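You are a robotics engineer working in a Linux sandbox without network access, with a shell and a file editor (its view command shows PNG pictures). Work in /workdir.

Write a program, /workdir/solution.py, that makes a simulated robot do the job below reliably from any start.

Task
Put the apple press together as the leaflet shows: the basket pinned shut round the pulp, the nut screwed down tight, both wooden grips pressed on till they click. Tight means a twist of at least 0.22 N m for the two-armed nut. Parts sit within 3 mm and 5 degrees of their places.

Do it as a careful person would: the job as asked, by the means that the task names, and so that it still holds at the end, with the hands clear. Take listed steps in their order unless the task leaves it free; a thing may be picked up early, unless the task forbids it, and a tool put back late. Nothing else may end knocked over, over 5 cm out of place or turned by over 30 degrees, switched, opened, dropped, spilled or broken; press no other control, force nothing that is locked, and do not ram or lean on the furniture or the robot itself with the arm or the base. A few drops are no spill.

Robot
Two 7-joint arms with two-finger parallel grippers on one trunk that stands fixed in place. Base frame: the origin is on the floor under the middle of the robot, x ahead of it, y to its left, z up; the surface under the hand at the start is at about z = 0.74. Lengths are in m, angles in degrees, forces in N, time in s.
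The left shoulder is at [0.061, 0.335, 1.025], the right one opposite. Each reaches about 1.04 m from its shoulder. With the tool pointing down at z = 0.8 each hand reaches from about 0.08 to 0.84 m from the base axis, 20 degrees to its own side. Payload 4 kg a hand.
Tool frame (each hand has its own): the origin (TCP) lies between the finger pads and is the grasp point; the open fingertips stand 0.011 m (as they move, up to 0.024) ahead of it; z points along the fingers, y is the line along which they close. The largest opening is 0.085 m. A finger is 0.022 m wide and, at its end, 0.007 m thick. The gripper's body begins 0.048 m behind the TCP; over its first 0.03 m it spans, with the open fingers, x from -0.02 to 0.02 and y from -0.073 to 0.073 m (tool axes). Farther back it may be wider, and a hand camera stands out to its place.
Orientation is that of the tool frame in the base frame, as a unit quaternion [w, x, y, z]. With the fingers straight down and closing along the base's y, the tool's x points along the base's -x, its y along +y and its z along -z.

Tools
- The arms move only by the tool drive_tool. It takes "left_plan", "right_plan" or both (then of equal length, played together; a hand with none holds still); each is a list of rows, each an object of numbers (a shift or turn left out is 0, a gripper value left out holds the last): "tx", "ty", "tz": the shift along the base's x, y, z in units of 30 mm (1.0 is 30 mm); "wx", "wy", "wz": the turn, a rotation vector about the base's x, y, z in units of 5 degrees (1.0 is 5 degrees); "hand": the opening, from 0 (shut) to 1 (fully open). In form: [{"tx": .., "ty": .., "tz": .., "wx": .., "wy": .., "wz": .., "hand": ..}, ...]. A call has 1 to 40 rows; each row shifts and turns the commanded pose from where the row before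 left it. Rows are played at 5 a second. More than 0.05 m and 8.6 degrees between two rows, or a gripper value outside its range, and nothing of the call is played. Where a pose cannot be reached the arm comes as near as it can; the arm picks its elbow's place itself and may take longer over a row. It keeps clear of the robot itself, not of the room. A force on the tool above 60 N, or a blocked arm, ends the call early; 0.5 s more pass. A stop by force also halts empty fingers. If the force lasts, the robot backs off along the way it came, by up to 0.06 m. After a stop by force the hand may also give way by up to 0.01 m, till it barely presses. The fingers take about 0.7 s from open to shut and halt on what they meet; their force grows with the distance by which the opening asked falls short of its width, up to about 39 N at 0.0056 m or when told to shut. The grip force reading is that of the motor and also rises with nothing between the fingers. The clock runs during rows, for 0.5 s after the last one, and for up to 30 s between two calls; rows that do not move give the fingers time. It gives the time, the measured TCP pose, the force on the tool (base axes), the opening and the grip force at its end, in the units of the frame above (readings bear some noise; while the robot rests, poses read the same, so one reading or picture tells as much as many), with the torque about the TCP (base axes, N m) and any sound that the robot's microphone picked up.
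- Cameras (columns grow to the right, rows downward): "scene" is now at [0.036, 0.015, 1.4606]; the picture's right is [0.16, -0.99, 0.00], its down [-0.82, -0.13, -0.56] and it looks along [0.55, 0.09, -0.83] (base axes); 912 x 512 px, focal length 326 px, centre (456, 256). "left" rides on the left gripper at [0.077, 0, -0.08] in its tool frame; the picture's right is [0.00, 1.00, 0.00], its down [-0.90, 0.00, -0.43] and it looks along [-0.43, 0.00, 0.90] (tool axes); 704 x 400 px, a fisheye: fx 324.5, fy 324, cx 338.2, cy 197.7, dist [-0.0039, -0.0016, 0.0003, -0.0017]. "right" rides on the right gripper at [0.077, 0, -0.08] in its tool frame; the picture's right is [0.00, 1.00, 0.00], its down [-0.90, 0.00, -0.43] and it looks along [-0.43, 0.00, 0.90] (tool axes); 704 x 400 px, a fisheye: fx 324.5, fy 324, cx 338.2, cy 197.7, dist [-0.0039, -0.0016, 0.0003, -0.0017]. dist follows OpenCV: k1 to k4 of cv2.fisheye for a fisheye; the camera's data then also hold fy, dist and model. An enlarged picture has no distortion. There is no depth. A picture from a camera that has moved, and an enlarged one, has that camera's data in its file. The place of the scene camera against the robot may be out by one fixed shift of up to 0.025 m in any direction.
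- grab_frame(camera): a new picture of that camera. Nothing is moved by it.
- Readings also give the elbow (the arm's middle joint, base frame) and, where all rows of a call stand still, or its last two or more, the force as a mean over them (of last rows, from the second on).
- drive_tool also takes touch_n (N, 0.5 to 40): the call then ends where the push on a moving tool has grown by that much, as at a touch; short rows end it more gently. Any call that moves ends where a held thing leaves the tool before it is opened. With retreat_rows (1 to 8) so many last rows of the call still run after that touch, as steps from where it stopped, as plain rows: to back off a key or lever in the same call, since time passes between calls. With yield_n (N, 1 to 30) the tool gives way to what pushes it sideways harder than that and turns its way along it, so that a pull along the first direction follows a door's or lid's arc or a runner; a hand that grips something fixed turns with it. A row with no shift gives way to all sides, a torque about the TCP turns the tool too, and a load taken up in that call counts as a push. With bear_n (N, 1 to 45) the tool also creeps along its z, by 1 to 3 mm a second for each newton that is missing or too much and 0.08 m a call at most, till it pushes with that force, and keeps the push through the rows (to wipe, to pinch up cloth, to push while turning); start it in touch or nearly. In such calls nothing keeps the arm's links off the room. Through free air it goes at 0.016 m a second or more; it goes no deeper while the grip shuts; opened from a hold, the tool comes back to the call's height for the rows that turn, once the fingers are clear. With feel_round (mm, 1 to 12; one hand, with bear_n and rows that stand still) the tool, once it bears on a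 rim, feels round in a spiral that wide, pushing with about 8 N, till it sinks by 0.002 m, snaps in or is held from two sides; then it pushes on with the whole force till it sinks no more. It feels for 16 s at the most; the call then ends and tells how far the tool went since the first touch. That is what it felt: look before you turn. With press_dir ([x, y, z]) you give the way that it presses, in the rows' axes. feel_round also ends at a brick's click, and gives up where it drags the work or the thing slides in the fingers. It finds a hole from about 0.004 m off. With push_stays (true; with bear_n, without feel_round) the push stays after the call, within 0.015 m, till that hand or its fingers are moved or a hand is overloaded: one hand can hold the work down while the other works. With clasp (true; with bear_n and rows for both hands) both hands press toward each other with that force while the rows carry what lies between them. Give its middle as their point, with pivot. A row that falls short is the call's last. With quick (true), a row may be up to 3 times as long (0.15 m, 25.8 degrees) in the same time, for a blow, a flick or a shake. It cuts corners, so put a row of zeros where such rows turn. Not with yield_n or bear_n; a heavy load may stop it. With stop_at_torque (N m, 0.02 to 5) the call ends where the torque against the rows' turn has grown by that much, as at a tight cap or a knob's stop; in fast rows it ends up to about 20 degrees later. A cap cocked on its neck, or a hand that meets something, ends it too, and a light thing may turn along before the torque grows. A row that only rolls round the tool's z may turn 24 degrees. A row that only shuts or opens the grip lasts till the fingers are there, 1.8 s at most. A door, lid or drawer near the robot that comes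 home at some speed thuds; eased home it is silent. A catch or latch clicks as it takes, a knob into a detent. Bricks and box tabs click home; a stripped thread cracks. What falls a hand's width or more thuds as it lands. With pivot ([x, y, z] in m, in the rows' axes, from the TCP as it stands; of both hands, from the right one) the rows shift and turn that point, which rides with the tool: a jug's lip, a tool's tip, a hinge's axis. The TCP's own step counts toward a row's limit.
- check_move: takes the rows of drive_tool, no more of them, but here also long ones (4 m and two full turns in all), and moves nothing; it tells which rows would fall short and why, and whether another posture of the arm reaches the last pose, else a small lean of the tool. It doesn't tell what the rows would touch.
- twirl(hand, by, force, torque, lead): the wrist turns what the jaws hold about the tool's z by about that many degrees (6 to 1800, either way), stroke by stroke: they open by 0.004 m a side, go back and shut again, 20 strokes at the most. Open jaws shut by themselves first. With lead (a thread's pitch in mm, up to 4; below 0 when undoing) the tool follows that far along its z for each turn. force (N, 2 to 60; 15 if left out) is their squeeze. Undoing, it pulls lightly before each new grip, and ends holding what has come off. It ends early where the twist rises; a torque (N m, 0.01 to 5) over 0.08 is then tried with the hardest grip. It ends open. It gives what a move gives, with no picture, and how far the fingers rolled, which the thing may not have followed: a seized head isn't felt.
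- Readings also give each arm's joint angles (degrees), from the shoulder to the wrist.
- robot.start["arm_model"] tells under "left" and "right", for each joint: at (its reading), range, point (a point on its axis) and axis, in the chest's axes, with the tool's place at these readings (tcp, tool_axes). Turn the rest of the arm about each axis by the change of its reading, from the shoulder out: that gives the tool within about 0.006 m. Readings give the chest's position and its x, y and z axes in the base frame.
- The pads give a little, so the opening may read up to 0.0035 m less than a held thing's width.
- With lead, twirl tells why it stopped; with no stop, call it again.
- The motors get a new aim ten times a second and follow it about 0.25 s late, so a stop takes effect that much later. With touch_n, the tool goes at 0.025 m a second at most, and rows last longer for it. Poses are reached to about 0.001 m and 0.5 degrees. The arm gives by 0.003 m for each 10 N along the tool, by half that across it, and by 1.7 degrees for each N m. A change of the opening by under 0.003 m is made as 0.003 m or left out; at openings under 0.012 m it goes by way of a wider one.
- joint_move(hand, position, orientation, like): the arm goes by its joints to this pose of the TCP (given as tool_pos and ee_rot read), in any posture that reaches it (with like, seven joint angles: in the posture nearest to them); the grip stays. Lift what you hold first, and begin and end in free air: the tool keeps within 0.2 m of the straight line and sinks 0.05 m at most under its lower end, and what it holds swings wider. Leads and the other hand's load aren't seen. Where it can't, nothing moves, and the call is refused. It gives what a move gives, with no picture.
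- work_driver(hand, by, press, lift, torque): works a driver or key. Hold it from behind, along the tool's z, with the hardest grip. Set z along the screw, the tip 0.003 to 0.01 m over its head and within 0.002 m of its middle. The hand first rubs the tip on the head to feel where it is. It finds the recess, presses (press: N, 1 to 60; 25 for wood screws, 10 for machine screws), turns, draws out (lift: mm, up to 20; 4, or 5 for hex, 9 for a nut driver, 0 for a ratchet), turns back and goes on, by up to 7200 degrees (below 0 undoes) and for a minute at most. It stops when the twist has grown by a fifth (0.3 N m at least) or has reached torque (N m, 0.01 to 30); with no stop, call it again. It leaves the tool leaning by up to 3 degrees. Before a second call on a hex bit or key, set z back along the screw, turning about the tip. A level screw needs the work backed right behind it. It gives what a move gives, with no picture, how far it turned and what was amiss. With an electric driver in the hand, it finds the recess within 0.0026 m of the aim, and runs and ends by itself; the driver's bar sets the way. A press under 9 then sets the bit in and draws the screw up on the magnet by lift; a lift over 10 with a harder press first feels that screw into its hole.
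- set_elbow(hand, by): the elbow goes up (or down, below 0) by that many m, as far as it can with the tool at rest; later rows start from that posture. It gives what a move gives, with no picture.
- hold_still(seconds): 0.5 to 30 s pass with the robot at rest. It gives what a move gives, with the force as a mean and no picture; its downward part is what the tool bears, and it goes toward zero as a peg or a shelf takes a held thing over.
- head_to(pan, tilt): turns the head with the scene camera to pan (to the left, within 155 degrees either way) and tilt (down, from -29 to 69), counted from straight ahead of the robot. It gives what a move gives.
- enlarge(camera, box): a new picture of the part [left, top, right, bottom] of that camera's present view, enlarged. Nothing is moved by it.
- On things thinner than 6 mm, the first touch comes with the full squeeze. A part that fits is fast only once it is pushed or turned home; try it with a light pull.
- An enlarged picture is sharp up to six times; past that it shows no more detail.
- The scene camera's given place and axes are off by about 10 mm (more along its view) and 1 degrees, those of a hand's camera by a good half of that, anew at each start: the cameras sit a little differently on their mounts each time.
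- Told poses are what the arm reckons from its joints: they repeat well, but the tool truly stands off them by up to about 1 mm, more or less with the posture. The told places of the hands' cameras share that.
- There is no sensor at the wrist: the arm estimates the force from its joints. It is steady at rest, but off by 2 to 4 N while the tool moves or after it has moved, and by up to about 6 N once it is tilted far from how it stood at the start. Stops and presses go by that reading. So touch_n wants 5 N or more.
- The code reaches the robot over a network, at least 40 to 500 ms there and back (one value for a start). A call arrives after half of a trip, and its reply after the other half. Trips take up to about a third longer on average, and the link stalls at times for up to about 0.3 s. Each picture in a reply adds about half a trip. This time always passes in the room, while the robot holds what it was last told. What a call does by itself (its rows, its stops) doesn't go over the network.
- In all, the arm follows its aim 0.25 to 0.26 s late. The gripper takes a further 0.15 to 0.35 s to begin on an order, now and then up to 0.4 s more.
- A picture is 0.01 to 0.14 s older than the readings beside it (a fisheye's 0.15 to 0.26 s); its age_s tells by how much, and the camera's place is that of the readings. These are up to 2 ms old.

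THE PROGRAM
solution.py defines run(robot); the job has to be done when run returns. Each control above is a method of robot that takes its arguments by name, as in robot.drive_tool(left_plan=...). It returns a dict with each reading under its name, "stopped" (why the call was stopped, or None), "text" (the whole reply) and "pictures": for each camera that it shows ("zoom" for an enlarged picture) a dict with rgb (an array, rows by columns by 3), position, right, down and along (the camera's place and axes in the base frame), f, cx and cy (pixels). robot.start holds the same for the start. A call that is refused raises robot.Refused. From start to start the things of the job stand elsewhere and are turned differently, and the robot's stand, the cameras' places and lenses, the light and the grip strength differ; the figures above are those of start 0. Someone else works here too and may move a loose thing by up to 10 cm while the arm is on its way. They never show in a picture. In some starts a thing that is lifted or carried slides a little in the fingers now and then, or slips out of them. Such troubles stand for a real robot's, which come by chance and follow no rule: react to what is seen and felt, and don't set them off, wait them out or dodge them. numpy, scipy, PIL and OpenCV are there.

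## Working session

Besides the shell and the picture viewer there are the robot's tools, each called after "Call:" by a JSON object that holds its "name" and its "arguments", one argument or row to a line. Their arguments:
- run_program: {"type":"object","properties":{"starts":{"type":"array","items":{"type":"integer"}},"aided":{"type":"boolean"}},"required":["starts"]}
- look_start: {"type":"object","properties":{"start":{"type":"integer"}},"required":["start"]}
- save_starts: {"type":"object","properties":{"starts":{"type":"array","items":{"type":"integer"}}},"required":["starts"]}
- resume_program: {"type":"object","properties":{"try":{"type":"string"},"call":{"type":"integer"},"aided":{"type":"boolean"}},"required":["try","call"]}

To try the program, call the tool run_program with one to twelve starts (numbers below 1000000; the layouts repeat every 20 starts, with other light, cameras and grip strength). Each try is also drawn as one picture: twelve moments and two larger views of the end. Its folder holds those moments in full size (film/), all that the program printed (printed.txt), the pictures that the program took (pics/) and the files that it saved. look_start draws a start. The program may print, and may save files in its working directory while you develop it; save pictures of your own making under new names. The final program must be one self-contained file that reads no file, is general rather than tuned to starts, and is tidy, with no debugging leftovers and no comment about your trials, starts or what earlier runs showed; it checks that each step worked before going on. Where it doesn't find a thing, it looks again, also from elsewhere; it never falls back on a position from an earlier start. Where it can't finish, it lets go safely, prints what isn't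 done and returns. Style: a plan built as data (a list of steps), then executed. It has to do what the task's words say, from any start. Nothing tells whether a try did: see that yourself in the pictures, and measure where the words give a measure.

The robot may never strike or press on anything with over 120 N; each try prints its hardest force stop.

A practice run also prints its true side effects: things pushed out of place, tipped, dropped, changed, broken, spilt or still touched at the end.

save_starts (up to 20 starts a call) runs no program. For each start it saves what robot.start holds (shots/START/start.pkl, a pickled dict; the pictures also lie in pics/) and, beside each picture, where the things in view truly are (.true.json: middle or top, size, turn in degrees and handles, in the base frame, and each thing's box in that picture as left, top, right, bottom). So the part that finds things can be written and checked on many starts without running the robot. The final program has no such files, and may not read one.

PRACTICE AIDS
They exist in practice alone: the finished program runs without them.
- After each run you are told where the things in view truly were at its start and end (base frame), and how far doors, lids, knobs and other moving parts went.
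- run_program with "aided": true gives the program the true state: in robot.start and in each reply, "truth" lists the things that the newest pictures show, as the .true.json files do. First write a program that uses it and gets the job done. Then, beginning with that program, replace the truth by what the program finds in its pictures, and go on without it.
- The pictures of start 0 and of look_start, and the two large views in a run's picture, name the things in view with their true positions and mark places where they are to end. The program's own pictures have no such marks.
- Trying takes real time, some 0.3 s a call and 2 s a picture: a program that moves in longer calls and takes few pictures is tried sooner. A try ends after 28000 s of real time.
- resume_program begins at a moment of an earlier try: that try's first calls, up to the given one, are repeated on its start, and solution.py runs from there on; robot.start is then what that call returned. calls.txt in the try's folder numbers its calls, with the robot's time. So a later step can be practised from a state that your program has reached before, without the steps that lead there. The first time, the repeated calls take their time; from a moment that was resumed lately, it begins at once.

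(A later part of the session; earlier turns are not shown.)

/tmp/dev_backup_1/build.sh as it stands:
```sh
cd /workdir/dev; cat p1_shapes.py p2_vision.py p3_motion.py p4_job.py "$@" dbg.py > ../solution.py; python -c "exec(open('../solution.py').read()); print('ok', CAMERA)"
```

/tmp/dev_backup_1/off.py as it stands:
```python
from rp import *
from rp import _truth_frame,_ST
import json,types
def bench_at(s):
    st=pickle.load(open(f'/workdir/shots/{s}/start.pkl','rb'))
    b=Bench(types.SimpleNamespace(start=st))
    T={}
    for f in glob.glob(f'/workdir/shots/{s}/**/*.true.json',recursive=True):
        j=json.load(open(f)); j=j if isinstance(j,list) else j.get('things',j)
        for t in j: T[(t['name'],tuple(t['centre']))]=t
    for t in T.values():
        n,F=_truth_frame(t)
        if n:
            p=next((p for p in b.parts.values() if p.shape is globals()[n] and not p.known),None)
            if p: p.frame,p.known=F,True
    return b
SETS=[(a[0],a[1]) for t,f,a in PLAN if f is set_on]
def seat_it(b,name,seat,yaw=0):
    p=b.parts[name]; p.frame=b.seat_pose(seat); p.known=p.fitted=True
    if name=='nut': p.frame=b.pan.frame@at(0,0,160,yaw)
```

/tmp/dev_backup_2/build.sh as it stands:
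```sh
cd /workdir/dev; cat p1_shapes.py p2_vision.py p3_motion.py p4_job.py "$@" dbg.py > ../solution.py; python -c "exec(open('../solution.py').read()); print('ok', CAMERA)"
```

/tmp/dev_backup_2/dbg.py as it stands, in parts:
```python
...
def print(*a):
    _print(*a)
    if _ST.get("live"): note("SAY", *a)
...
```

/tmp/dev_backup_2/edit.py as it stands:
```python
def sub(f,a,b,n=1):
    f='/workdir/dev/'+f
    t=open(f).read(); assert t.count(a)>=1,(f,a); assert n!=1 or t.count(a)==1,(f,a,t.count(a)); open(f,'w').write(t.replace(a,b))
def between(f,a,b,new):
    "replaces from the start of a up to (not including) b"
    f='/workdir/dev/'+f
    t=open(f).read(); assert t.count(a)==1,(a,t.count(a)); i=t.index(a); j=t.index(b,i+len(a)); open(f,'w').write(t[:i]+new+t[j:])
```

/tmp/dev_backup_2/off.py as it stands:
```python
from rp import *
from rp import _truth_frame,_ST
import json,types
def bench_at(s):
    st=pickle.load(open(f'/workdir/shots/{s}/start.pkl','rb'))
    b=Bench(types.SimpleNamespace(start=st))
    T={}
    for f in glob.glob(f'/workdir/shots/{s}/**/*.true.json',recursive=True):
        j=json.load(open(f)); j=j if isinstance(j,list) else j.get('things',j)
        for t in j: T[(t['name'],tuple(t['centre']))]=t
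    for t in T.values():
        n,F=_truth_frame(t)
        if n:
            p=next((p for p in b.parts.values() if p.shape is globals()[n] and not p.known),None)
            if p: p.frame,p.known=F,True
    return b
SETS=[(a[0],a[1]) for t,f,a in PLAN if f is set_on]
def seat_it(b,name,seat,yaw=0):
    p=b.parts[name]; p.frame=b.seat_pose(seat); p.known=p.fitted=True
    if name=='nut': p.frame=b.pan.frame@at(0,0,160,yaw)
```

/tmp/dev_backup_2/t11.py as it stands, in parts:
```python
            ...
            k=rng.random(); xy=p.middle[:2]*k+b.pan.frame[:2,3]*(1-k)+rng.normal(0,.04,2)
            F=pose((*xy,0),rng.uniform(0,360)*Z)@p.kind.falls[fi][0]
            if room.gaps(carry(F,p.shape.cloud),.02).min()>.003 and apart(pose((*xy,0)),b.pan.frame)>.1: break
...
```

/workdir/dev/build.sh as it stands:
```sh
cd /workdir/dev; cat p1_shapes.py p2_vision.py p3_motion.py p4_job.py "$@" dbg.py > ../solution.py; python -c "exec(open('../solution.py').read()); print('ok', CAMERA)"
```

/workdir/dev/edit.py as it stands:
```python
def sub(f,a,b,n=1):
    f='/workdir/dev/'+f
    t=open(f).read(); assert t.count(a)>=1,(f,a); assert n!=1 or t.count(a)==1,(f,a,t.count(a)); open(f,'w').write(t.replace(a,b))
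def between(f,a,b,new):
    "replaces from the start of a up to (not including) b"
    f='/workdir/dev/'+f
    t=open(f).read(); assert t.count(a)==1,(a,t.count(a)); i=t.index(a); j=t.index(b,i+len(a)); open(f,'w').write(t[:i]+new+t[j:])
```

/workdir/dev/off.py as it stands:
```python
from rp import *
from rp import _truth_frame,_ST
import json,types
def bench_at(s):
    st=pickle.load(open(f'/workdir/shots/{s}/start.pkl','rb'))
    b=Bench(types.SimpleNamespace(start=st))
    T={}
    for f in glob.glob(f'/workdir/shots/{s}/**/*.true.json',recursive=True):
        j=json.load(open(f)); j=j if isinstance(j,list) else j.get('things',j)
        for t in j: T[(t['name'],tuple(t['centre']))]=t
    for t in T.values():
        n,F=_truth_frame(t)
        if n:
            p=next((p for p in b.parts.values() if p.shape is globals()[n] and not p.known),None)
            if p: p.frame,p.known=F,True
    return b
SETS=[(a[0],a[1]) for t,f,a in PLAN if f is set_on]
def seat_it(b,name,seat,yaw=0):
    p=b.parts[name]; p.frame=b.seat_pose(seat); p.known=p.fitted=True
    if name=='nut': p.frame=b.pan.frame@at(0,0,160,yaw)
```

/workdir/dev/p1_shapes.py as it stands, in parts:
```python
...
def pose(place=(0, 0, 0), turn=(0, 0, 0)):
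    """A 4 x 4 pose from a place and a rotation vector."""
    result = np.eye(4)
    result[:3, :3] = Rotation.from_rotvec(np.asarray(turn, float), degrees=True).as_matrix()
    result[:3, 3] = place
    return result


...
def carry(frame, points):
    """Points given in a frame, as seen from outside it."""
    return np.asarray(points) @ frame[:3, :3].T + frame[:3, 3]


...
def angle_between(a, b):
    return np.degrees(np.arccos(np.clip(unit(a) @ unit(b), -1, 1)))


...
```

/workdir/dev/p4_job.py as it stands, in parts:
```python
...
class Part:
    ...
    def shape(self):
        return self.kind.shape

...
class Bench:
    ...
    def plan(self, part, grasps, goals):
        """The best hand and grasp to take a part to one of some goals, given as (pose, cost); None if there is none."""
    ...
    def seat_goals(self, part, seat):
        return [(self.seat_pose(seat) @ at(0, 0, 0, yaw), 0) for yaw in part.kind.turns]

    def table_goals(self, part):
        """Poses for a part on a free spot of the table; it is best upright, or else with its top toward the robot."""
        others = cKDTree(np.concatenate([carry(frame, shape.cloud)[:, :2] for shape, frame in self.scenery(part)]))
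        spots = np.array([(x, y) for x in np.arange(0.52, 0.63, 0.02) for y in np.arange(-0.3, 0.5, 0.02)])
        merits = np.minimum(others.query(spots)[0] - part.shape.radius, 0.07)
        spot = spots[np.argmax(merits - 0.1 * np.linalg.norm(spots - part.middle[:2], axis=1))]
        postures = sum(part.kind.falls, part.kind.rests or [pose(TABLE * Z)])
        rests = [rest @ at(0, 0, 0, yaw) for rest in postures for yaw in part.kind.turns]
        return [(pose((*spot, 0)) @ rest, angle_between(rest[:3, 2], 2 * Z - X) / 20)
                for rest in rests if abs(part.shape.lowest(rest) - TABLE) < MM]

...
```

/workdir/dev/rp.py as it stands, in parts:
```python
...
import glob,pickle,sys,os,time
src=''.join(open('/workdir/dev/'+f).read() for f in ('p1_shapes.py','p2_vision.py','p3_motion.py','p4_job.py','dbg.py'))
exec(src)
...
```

```bash
cd /workdir/dev; sed -i 's/F=pose((\*xy,0),rng.uniform(0,360)\*Z)/F=pose((*xy,0),rng.uniform(0,360)*Z*(len(p.kind.falls[fi])>1))/' t11.py; (python t11.py "second grip" "first pin" > /tmp/o1 &  python t11.py nut "first spacer" washer "red-eyed half" > /tmp/o2; wait); cat /tmp/o1 /tmp/o2
```

```text
second grip 0 a90>90,Dr60(r242 1s) Dr45(r229 0s) Dr60(r244 0s) Dr60(r283 0s) Dr45(r330 0s) Dr60(r233 0s) Dr30(r294 0s) a90>90,Dr30(r157 1s) a90>90,Dr30(r167 1s) Dr60(r393 0s) Dr60(r250 0s) Dr45(r137 0s) a90>90,Dl60(r117 1s) Dr30(r338 0s) Dr45(r221 0s) Dr45(r266 0s) Dr60(r413 0s) Dr60(r386 0s) Dr45(r380 0s) Dr45(r255 0s)
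second grip 1 a135>90,a90>90,Dr45(r204 2s) a135>90,Dr60(r236 1s) a135>90,Dr45(r320 1s) a135>90,a90>90,Dl30(r190 2s) a135>90,Dr45(r387 1s) a135>90,Dr30(r356 1s) a135>90,Dr60(r246 1s) a135>90,a90>90,Dr30(r183 1s) a135>90,a90>90,Dr45(r228 1s) a135>90,Dr30(r391 1s) a135>90,a90>90,Dr45(r186 1s) a135>90,Dl30(r270 1s) a135>90,Dr30(r446 1s) a135>90,Dr60(r293 1s) a135>90,Dr45(r376 1s) a135>90,Dr60(r299 1s) a135>90,Dr45(r395 1s) a135>90,Dr45(r250 1s) a135>90,Dr45(r345 1s) a135>90,Dr60(r232 1s)
first pin 0 Dl60(r215 0s) a90>90,Dr30(r168 1s) Dl60(r313 0s) a90>90,Dr30(r177 1s) Dr30(r274 0s) Dr30(r163 0s) Dl60(r260 0s) Dl60(r260 0s) Dl60(r271 0s) Dl45(r301 0s) Dl45(r343 0s) Dl60(r305 0s) a90>90,Dr45(r313 1s) Dr45(r165 0s) a90>90,Dr30(r189 1s) Dr60(r307 0s) Dl45(r119 0s) Dl45(r333 0s) Dr45(r200 0s) Dl60(r358 0s)
first pin 1 a135>90,Dr60(r147 1s) a135>90,Dr60(r142 1s) a135>90,Dr60(r165 1s) a135>90,Dr60(r163 1s) a135>90,Dr60(r132 1s) a135>90,Dr60(r170 1s) a135>90,Dr60(r233 1s) a135>90,Dl30(r302 1s) a135>90,Dl30(r391 1s) a135>90,Dl30(r371 1s) a135>90,Dr60(r151 1s) a135>90,a90>90,Dr30(r158 1s) a135>90,a90>90,Dr45(r138 1s) a135>90,Dr60(r167 1s) a135>90,a90>90,Dr30(r174 2s) a135>90,Dl60(r263 1s) a135>90,a90>90,Dr30(r110 1s) a135>90,Dl45(r305 1s) a135>90,Dl30(r327 1s) a135>90,a90>90,Dr30(r169 1s)
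nut 0 a45>0,Dr0(r190 2s) a90>90,a45>0,Dr0(r154 2s) a45>0,Dr0(r169 1s) a45>0,Dr0(r317 1s) a45>0,Dr0(r251 1s) a45>0,Dr0(r180 1s) a45>0,Dr0(r208 1s) NONE(r111 0s) a45>0,Dr0(r303 1s) a45>0,Dl0(r163 1s) a90>90,a90>90,a45>0,(r219 4s) a90>90,a45>0,Dr0(r157 2s) a90>90,a45>0,Dr0(r146 2s) a90>90,a45>0,Dr0(r258 2s) a90>90,a45>0,Dr0(r261 2s) a45>0,Dr0(r253 1s) a45>0,Dl0(r181 1s) a90>90,a45>0,Dl0(r175 2s) a45>0,Dr0(r186 2s) a45>0,Dl0(r181 1s)
first spacer 0 a45>0,Dr0(r139 1s) a90>90,a90>90,a45>0,(r141 2s) a90>90,a25>0,Dr0(r210 1s) a90>90,a45>0,Dr0(r150 1s) a45>0,Dr0(r142 1s) a45>0,Dr0(r213 1s) a90>90,a90>90,a45>0,(r158 2s) a90>90,a25>0,Dr0(r127 1s) a45>0,Dr0(r144 1s) a45>0,Dr0(r127 1s) a45>0,Dr0(r205 0s) a90>90,a90>90,a45>0,(r176 1s) a45>0,Dr0(r163 1s) a90>90,a45>0,Dr0(r129 1s) a45>0,Dr0(r123 1s) a45>0,Dr0(r124 1s) a45>0,Dr0(r188 0s) a90>90,a45>0,Dr0(r197 1s) a90>90,a45>0,Dr0(r192 1s) a45>0,Dr0(r332 1s)
washer 0 a90>90,a25>0,Dl0(r183 1s) a90>90,a25>0,Dr0(r308 1s) a45>0,Dr0(r150 1s) a25>0,Dl0(r190 1s) a45>0,Dr0(r155 1s) a90>90,a45>0,Dr0(r211 1s) a45>0,Dr0(r268 0s) a90>90,a45>0,Dr0(r260 1s) a45>0,Dr0(r189 0s) a45>0,Dr0(r343 1s) a90>90,a45>0,Dr0(r251 1s) a45>0,Dr0(r268 0s) a25>0,Dr0(r145 1s) a25>0,Dr0(r188 1s) a45>0,Dr0(r189 0s) a90>90,a45>0,Dr0(r180 1s) a90>90,a45>0,Dr0(r352 1s) a45>0,Dl0(r218 1s) a25>0,Dr0(r154 1s) a45>0,Dr0(r188 0s)
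red-eyed half 0 a45>0,Dl25(r162 0s) a45>0,Dl25(r186 0s) a45>0,Dl25(r258 0s) a45>0,Dl25(r199 0s) a45>0,Dl25(r182 0s) a45>0,Dl25(r189 0s) a45>0,Dl25(r207 0s) a45>0,Dl25(r191 0s) a45>0,Dl25(r205 0s) a45>0,Dl25(r207 0s) a45>0,Dl25(r150 0s) a45>0,Dl25(r153 0s) a45>0,Dl25(r216 0s) a90>90,a45>0,Dl25(r238 1s) a45>0,Dl25(r146 0s) a45>0,Dl25(r215 0s) a45>0,Dl25(r209 0s) a45>0,Dl25(r251 0s) a45>0,Dl25(r210 0s) a45>0,Dl25(r247 0s)
red-eyed half 1 a45>0,Dl25(r192 1s) a45>0,Dl25(r276 0s) a45>0,a25>0,a25>0,(r264 1s) a45>0,Dl25(r261 0s) a45>0,Dl25(r279 0s) a45>0,Dl25(r157 1s) a45>0,Dl25(r226 1s) a90>90,a45>0,Dl25(r158 1s) a45>0,Dl25(r218 0s) a90>90,a45>0,Dl25(r158 1s) a45>0,Dl25(r218 1s) a45>0,Dl25(r260 0s) a90>90,a90>90,a45>0,(r139 1s) a45>0,Dl25(r328 1s) a45>0,Dl25(r240 0s) a45>0,Dl25(r245 0s) a45>0,Dl25(r209 1s) a90>90,a45>0,Dl25(r134 1s) a45>0,Dl25(r179 1s) a45>0,Dl25(r233 1s)
```

```bash
cd /workdir/dev; cat > t25.py <<'EOF'
from off import *
for target in ("black-eyed half","red-eyed half","nut"):
  for s in (0,2,5,9,14):
    b=bench_at(s)
    for name,seat in SETS:
        if name==target: break
        seat_it(b,name,seat,s*37)
    p=b.parts[name]; G=b.table_goals(p); xy=carry(G[0][0],p.shape.middle)[:2]; out=''
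    for rest in p.kind.rests[::2]:
        p.frame=pose((*xy,0))@rest; c=b.plan(p,p.kind.grasps,b.seat_goals(p,seat)); out+=c[0].side[0] if c else '.'
    print(target,s,xy,b.pan.frame[:2,3],out)
EOF
python t25.py
```

```text
black-eyed half 0 [0.62 0.34] [0.53 0.11] llllllllllllllllllllllllllllll
black-eyed half 2 [0.58 0.48] [0.43 0.1 ] lllllllllllllllllllll......lll
black-eyed half 5 [0.62 0.34] [0.52 0.09] llllllllllllllllllllllllllllll
black-eyed half 9 [0.6  0.38] [0.49 0.09] llllllllllllllllllllllllllllll
black-eyed half 14 [0.62 0.28] [0.5  0.07] llllllllllllllllllllllllllllll
red-eyed half 0 [0.54 0.36] [0.53 0.11] llllllllllllllllllllllllllllll
red-eyed half 2 [0.52 0.38] [0.43 0.1 ] lllll.......llllllllllllllllll
red-eyed half 5 [0.52 0.34] [0.52 0.09] llllllllllllllllllllllllllllll
red-eyed half 9 [0.52 0.36] [0.49 0.09] llllllllllllllllllllllllllllll
red-eyed half 14 [0.62 0.44] [0.5  0.07] llllllllllllllllllllllllllllll
nut 0 [ 0.54 -0.12] [0.53 0.11] rrrrrrrrrllrrrr
nut 2 [ 0.52 -0.12] [0.43 0.1 ] rrrrrrrrrrrrrrr
nut 5 [ 0.52 -0.12] [0.52 0.09] rrrrrrrrrrrrrrr
nut 9 [0.52 0.32] [0.49 0.09] lllllllllllllll
nut 14 [ 0.62 -0.12] [0.5  0.07] rrrrrrrrrrrrrrr
```

```bash
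cd /workdir/dev; python - <<'EOF'
from edit import *
sub('p4_job.py','''        """Poses for a part on a free spot of the table; it is best upright, or else with its top toward the robot."""
''','''        """Poses for a part on a free spot of the table; it is best upright, or else with its top toward the robot.

        Chance decides among those that are about as good, so that a part isn't set down awkwardly time after time.
        """
''')
sub('p4_job.py','''angle_between(rest[:3, 2], 2 * Z - X) / 20)
''','''angle_between(rest[:3, 2], 2 * Z - X) / 20 + self.chance.random())
''')
EOF
(python t11.py "second grip" "first pin" > /tmp/o1 &  python t11.py  "first spacer" "red-eyed half" "black-eyed half" > /tmp/o2; wait); cat /tmp/o1 /tmp/o2 | sed 's/(r[0-9]* [0-9]*s)//g'; cat t10.py; python t10.py | cut -c1-220
```

```text
second grip 0 a90>90,Dl60 Dr45 Dr60 Dr60 Dr45 Dr60 Dr30 a90>90,Dr45 a90>90,Dr30 Dr60 Dr60 Dr45 a90>90,Dl60 Dr30 Dr45 Dr45 Dr60 Dr60 Dr45 Dr45
second grip 1 a135>90,Dr60 a135>90,Dl30 a135>90,Dr60 a135>90,Dr45 a135>90,Dr45 a135>90,Dr30 a135>90,Dr60 a135>90,a90>90,Dr30 a135>90,Dr30 a135>90,Dr30 a135>90,a90>90,Dr45 a135>90,Dl30 a135>90,Dr30 a135>90,Dr60 a135>90,Dr45 a135>90,Dr60 a135>90,Dr45 a135>90,Dr45 a135>90,Dr45 a135>90,Dl30
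first pin 0 Dl60 a90>90,Dr30 Dl60 a90>90,Dr30 Dr30 Dr30 Dl60 Dl60 Dl60 Dl45 Dl45 Dl60 a90>90,Dl45 Dr45 a90>90,Dr30 Dr60 Dl45 Dl45 Dr45 Dl60
first pin 1 a135>90,Dr60 a135>90,Dr60 a135>90,Dr60 a135>90,Dr60 a135>90,Dr60 a135>90,Dr60 a135>90,Dr60 a135>90,Dl45 a135>90,Dl30 a135>90,Dl30 a135>90,Dr60 a135>90,Dr60 a135>90,a90>90,Dr60 a135>90,Dr60 a135>90,Dr60 a135>90,Dr30 a135>90,a90>90,Dr30 a135>90,Dl45 a135>90,Dl30 a135>90,a90>90,Dr30
first spacer 0 a90>90,a90>90,a25>0, a90>90,a90>90,a25>0, a90>90,a90>90,a45>0, a45>0,Dr0 a45>0,Dr0 a90>90,a45>0,Dr0 a90>90,a25>0,Dr0 a45>0,Dr0 a45>0,Dr0 a45>0,Dr0 a90>90,a90>90,a45>0, a45>0,Dr0 a90>90,a90>90,a25>0, a90>90,a45>0,Dr0 a90>90,a90>90,a25>0, a45>0,Dr0 a45>0,Dr0 a45>0,Dr0 a90>90,a90>90,a45>0, a45>0,Dr0
red-eyed half 0 a45>0,Dl25 a45>0,Dl25 a45>0,a25>0,Dl25 a45>0,Dl25 a90>90,a45>0,Dl25 a45>0,Dl25 a45>0,Dl25 a45>0,Dl25 a45>0,Dl25 a45>0,Dl25 a45>0,Dl25 a45>0,Dl25 a45>0,Dl25 a45>0,Dl25 a45>0,Dl25 a45>0,Dl25 a45>0,Dl25 a45>0,Dl25 a45>0,Dl25 a45>0,Dl25
red-eyed half 1 a90>90,a90>90,a45>0, a45>0,Dl25 a45>0,Dl25 a90>90,a45>0,Dl25 a45>0,Dl25 a45>0,Dl25 a90>90,a45>0,Dl25 a45>0,Dl25 a45>0,Dl25 a45>0,Dl25 a90>90,a45>0,Dl25 a90>90,a45>0,Dl25 a90>90,a45>0,Dl25 a90>90,a45>0,Dl25 a90>90,a45>0,Dl25 a90>90,a45>0,Dl25 a45>0,Dl25 a90>90,a45>0,Dl25 a45>0,Dl25 a90>90,a45>0,Dl25
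black-eyed half 0 a90>90,a45>0,Dl25 a45>0,Dl25 a90>90,a45>0,Dl25 a90>90,a45>0,Dl25 a90>90,a45>0,Dl25 a45>0,Dl25 a45>0,Dl25 a45>0,Dl25 a45>0,Dl25 a45>0,Dl25 a45>0,Dl25 a45>0,Dl25 a45>0,Dr25 a90>90,a45>0,Dl25 a45>0,Dl25 a45>0,Dl25 a45>0,Dl25 a45>0,Dl25 a45>0,Dl25 a45>0,Dl25
black-eyed half 1 a45>0,Dl25 a45>0,Dl25 a90>90,a45>0,a25>0, a45>0,Dl25 a90>90,a90>90,a90>90, a45>0,Dl25 a90>90,a45>0,Dr25 a45>0,Dl25 a45>0,Dl25 a90>90,a90>90,a45>0, a90>90,a45>0,Dl25 a90>90,a90>90,a45>0, a90>90,a90>90,a45>0, a45>0,Dl25 a45>0,Dl25 a90>90,a45>0,Dl25 a90>90,a45>0,Dl25 a45>0,Dl25 a45>0,Dl25 a90>90,a90>90,a90>90,
from off import *
print(len(hand_shape(30).cloud))
for s in range(0,20):
    b=bench_at(s); out=[]
    for name,seat in SETS:
        p=b.parts[name]
        if p.known:
            t0=time.time(); c=b.plan(p,p.kind.grasps,b.seat_goals(p,seat))
            if not c: out.append(name[-6:]+':NONE')
            else:
                h,g=c; room=Room(b.scenery(p)); c1=b.cost(h,room,p.frame,g,TAKING); c2=min(b.cost(h,room,G,g,LEAVING) for G,_ in b.seat_goals(p,seat))
                out.append('%s%.0f %.1f/%.1f'%(h.side[0],180-tilt(g.tool),c1,c2))
        else: out.append('?')
        seat_it(b,name,seat,s*37)
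    print(s,' | '.join(out))
3001
0 l25 0.0/0.4 | r25 0.4/0.3 | l0 0.0/0.2 | l0 0.0/0.2 | r25 0.0/0.1 | r0 0.0/0.4 | r0 0.0/0.5 | r0 0.1/0.7 | l0 1.0/0.0 | r25 0.1/0.0 | r25 0.0/0.0
1 l25 0.3/0.3 | l25 0.5/0.4 | l0 0.0/0.2 | l0 0.0/0.1 | r25 0.0/0.1 | r0 0.2/0.0 | r0 0.0/0.0 | r0 0.1/0.0 | r0 0.2/0.0 | r0 0.0/0.0 | r25 0.1/0.0
2 l25 0.1/0.3 | r25 0.4/0.3 | l0 0.0/0.2 | l0 0.0/0.1 | r25 0.0/0.1 | r0 0.0/0.0 | r0 0.0/0.0 | r0 0.1/0.1 | r0 0.1/0.1 | r0 0.0/0.0 | r25 0.0/0.0
3 l25 0.2/0.4 | r25 0.1/0.3 | l0 0.0/0.2 | l0 0.0/0.2 | r25 0.0/0.1 | l0 0.4/0.0 | r0 0.0/0.6 | r0 0.0/0.8 | l0 1.0/0.0 | r25 0.1/0.0 | r25 0.1/0.0
4 l25 0.1/0.4 | l25 0.1/0.4 | l0 0.1/0.2 | l0 0.0/0.2 | r25 0.0/0.1 | l0 0.3/0.0 | r0 0.0/0.3 | r0 0.0/0.4 | r0 0.1/0.6 | r25 0.1/0.0 | r25 0.1/0.0
5 l25 0.2/0.3 | r25 0.5/0.3 | l0 0.0/0.2 | l0 0.0/0.1 | r25 0.0/0.1 | r0 0.0/0.2 | r0 0.0/0.2 | r0 0.1/0.3 | l0 0.5/0.0 | r25 0.0/0.0 | r0 0.0/0.1
6 l25 0.1/0.3 | r25 0.1/0.3 | l0 0.0/0.3 | l0 0.0/0.1 | r25 0.0/0.1 | l0 0.5/0.0 | r0 0.0/0.0 | r0 0.0/0.0 | r0 0.2/0.0 | r25 0.0/0.0 | r0 0.0/0.0
7 l25 0.2/0.4 | r25 0.3/0.3 | l0 0.0/0.2 | l0 0.0/0.2 | r25 0.0/0.1 | r0 0.0/0.2 | r0 0.0/0.3 | r0 0.1/0.4 | r0 0.1/0.5 | r25 0.1/0.0 | r0 0.0/0.1
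8 l25 0.1/0.4 | r25 0.2/0.3 | l0 0.0/0.2 | l0 0.0/0.1 | r25 0.0/0.1 | r0 0.0/0.2 | r0 0.0/0.2 | r0 0.0/0.3 | r0 0.4/0.4 | r25 0.1/0.0 | r0 0.0/0.2
9 l25 0.1/0.3 | r25 0.7/0.3 | l0 0.0/0.2 | l0 0.0/0.1 | r25 0.0/0.1 | r0 0.0/0.1 | r0 0.0/0.1 | r0 0.4/0.2 | r0 0.1/0.2 | r0 0.0/0.1 | r25 0.1/0.0
10 l25 0.1/0.3 | r25 0.4/0.3 | l0 0.0/0.2 | l0 0.0/0.1 | r25 0.0/0.1 | r0 0.0/0.0 | r0 0.0/0.0 | r0 0.0/0.0 | r0 0.1/0.0 | r0 0.0/0.0 | r0 0.0/0.3
11 l25 0.3/0.3 | l25 0.2/0.4 | l0 0.1/0.1 | l0 0.0/0.1 | r25 0.0/0.1 | r0 0.0/0.1 | r0 0.0/0.1 | r0 0.0/0.1 | r0 0.1/0.2 | r0 0.1/0.0 | r25 0.0/0.0
12 l25 0.1/0.4 | r25 0.3/0.3 | l0 0.0/0.2 | l0 0.1/0.1 | r25 0.0/0.1 | r0 0.0/0.0 | r0 0.0/0.0 | r0 0.1/0.1 | r0 0.2/0.1 | r0 0.0/0.0 | r25 0.1/0.0
13 l25 0.5/0.4 | l25 0.3/0.4 | l0 0.0/0.2 | l0 0.0/0.1 | r25 0.0/0.1 | l0 0.2/0.0 | r0 0.0/0.4 | r0 0.1/0.6 | r0 0.2/0.8 | r25 0.0/0.0 | r25 0.0/0.0
14 l25 0.1/0.4 | l25 0.3/0.4 | l0 0.0/0.3 | l0 0.0/0.1 | r25 0.0/0.1 | r0 0.0/0.1 | r0 0.0/0.1 | r0 0.0/0.1 | r0 0.1/0.2 | r25 0.1/0.0 | r0 0.0/0.1
15 l25 0.1/0.4 | l25 0.4/0.4 | l0 0.0/0.2 | l0 0.0/0.2 | r25 0.0/0.1 | r0 0.0/0.1 | r0 0.0/0.1 | r0 0.1/0.1 | r0 0.1/0.2 | r25 0.1/0.0 | r0 0.0/0.1
16 l25 0.2/0.4 | r25 0.4/0.3 | l0 0.0/0.2 | l0 0.0/0.2 | r25 0.0/0.1 | l0 0.2/0.0 | r0 0.0/0.5 | r0 0.1/0.7 | l0 0.3/0.0 | r25 0.0/0.0 | r0 0.0/0.2
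17 l25 0.1/0.4 | l25 0.2/0.4 | l0 0.0/0.2 | l0 0.0/0.2 | r25 0.0/0.1 | l0 0.3/0.0 | r0 0.0/0.5 | r0 0.7/0.6 | l0 0.2/0.0 | r25 0.1/0.0 | r0 0.0/0.2
18 l25 0.2/0.3 | l25 0.2/0.4 | l0 0.1/0.2 | l0 0.0/0.1 | r25 0.0/0.1 | r0 0.0/0.2 | r0 0.1/0.2 | r0 0.0/0.3 | r0 0.2/0.4 | r25 0.0/0.0 | r25 0.1/0.0
19 l25 0.2/0.3 | l25 0.3/0.4 | l0 0.0/0.2 | l0 0.0/0.1 | r25 0.0/0.1 | r0 0.0/0.1 | r0 0.0/0.1 | r0 0.1/0.1 | r0 0.2/0.1 | r0 0.0/0.1 | r25 0.1/0.0
```

```bash
cd /workdir/dev; sed -i 's|2 \* Z - X) / 20 + self.chance.random())|2 * Z - X) / 6 + 0.5 * self.chance.random())|' p4_job.py
(python t11.py "second grip" "first pin" nut > /tmp/o1 &  python t11.py  "first spacer" washer "red-eyed half" "black-eyed half" > /tmp/o2; wait); cat /tmp/o1 /tmp/o2 | sed 's/(r[0-9]* [0-9]*s)//g'; grep -o "[0-9]*s)" /tmp/o1 /tmp/o2 -h | sort -n | tail -1
```

```text
second grip 0 a90>90,Dr45 Dr45 Dr60 Dr60 Dr45 Dr60 Dr30 a90>90,Dr45 a90>90,Dr30 Dr60 Dr60 Dr45 a90>90,Dr45 Dr30 Dr45 Dr45 Dr60 Dr60 Dr45 Dr45
second grip 1 a135>90,Dr60 a135>90,Dl30 a135>90,Dr60 a135>90,Dr45 a135>90,Dr45 a135>90,Dr45 a135>90,Dr30 a135>90,a90>90,Dr30 a135>90,Dr45 a135>90,Dr60 a135>90,a90>90,Dr45 a135>90,Dl30 a135>90,Dr30 a135>90,Dr60 a135>90,Dr45 a135>90,Dr60 a135>90,Dr45 a135>90,Dl30 a135>90,Dr45 a135>90,Dl30
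first pin 0 Dl60 a90>90,Dr30 Dl60 a90>90,Dr30 Dr30 Dr30 Dl60 Dl60 Dl60 Dl45 Dl45 Dl60 a90>90,Dr45 Dr45 a90>90,Dr30 Dr60 Dl45 Dl45 Dr45 Dl60
first pin 1 a135>90,Dr30 a135>90,Dr60 a135>90,Dr60 a135>90,Dr30 a135>90,Dr30 a135>90,Dr30 a135>90,Dr30 a135>90,Dr30 a135>90,Dl30 a135>90,Dl30 a135>90,Dr60 a135>90,Dr60 a135>90,a90>90,Dr60 a135>90,Dr30 a135>90,Dr60 a135>90,Dl60 a135>90,a90>90,Dr45 a135>90,Dl45 a135>90,Dl30 a135>90,a90>90,Dr30
nut 0 a45>0,Dr0 a90>90,a45>0,Dr0 a45>0,Dr0 a45>0,Dr0 a45>0,Dr0 a45>0,Dr0 a90>90,a45>0,Dr0 a90>90,a45>0,Dr0 a90>90,a45>0,Dr0 a45>0,Dr0 a45>0,Dr0 a45>0,Dr0 a90>90,a45>0,Dr0 a45>0,Dr0 a45>0,Dr0 a45>0,Dr0 a45>0,Dl0 a90>90,a45>0,Dl0 a90>90,a45>0,Dr0 a45>0,Dl0
first spacer 0 a90>90,a90>90,a25>0, a45>0,Dr0 a90>90,a45>0,Dr0 a45>0,Dr0 a45>0,Dr0 a90>90,a25>0,Dr0 a90>90,a25>0,Dr0 a45>0,Dr0 a45>0,Dr0 a45>0,Dr0 a45>0,Dr0 a45>0,Dr0 a90>90,a45>0,Dr0 a90>90,a45>0,Dr0 a45>0,Dr0 a45>0,Dr0 a45>0,Dr0 a45>0,Dr0 a45>0,Dr0 a45>0,Dr0
washer 0 a45>0,Dr0 a45>0,Dr0 a45>0,Dr0 a45>0,Dr0 a45>0,Dr0 a45>0,Dr0 a45>0,Dr0 a25>0,Dr0 a45>0,Dr0 a45>0,Dr0 a45>0,Dr0 a45>0,Dr0 a45>0,Dr0 a45>0,Dr0 a90>90,a45>0,Dr0 a45>0,Dr0 a45>0,Dr0 a45>0,Dl0 a25>0,Dr0 a45>0,Dr0
red-eyed half 0 a45>90,a45>0,Dl25 a45>0,Dl25 a90>90,a45>0,Dl25 a45>0,Dl25 a45>0,Dl25 a45>0,Dl25 a45>0,Dl25 a45>0,Dl25 a45>0,Dl25 a45>0,Dl25 a45>0,Dl25 a90>90,a45>0,Dl25 a45>0,Dl25 a45>0,Dl25 a45>0,Dl25 a45>0,Dl25 a45>0,Dl25 a45>0,Dl25 a45>0,a25>0,a25>0, a45>0,Dl25
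red-eyed half 1 a45>0,Dl25 a90>90,a45>0,Dl25 a90>90,a45>0,Dl25 a45>0,Dl25 a45>0,Dl25 a90>90,a45>0,Dl25 a45>0,Dl25 a45>0,Dl25 a45>0,Dl25 a90>90,a45>0,Dl25 a45>0,Dl25 a45>0,Dl25 a45>0,Dl25 a45>0,Dl25 a90>90,a45>0,Dl25 a45>0,Dl25 a45>0,Dl25 a45>0,Dl25 a90>90,a45>0,a25>0, a45>0,Dl25
black-eyed half 0 a45>0,Dl25 a45>0,Dl25 a90>90,a45>0,a0>0, a45>0,Dr25 a45>0,Dl25 a45>0,Dl25 a45>0,Dl25 a45>0,Dl25 a90>90,a45>0,Dl25 a45>0,Dr25 a90>90,a45>0,Dl25 a45>0,Dl25 a90>90,a45>0,Dl25 a45>0,Dl25 a45>0,Dl25 a90>90,a45>0,Dl25 a45>0,Dl25 a45>0,Dl25 a90>90,a45>0,Dl25 a45>0,Dl25
black-eyed half 1 a45>0,Dl25 a45>0,Dl25 a45>0,Dl25 a45>0,Dl25 a45>0,Dl25 a90>90,a45>0,Dl25 a45>0,Dl25 a45>0,Dl25 a90>90,a45>0,Dl25 a45>0,Dl25 a45>0,Dl25 a90>90,a90>90,a90>90, a45>0,Dl25 a45>0,Dl25 a45>0,Dl25 a45>0,Dl25 a45>0,Dl25 a45>0,Dl25 a90>90,a90>90,a90>90, a45>0,Dl25
3s)
```

```bash
cd /workdir/dev; sh build.sh | head -1
```

```text
ok [[ 0.   -0.9  -0.43  0.08]
```

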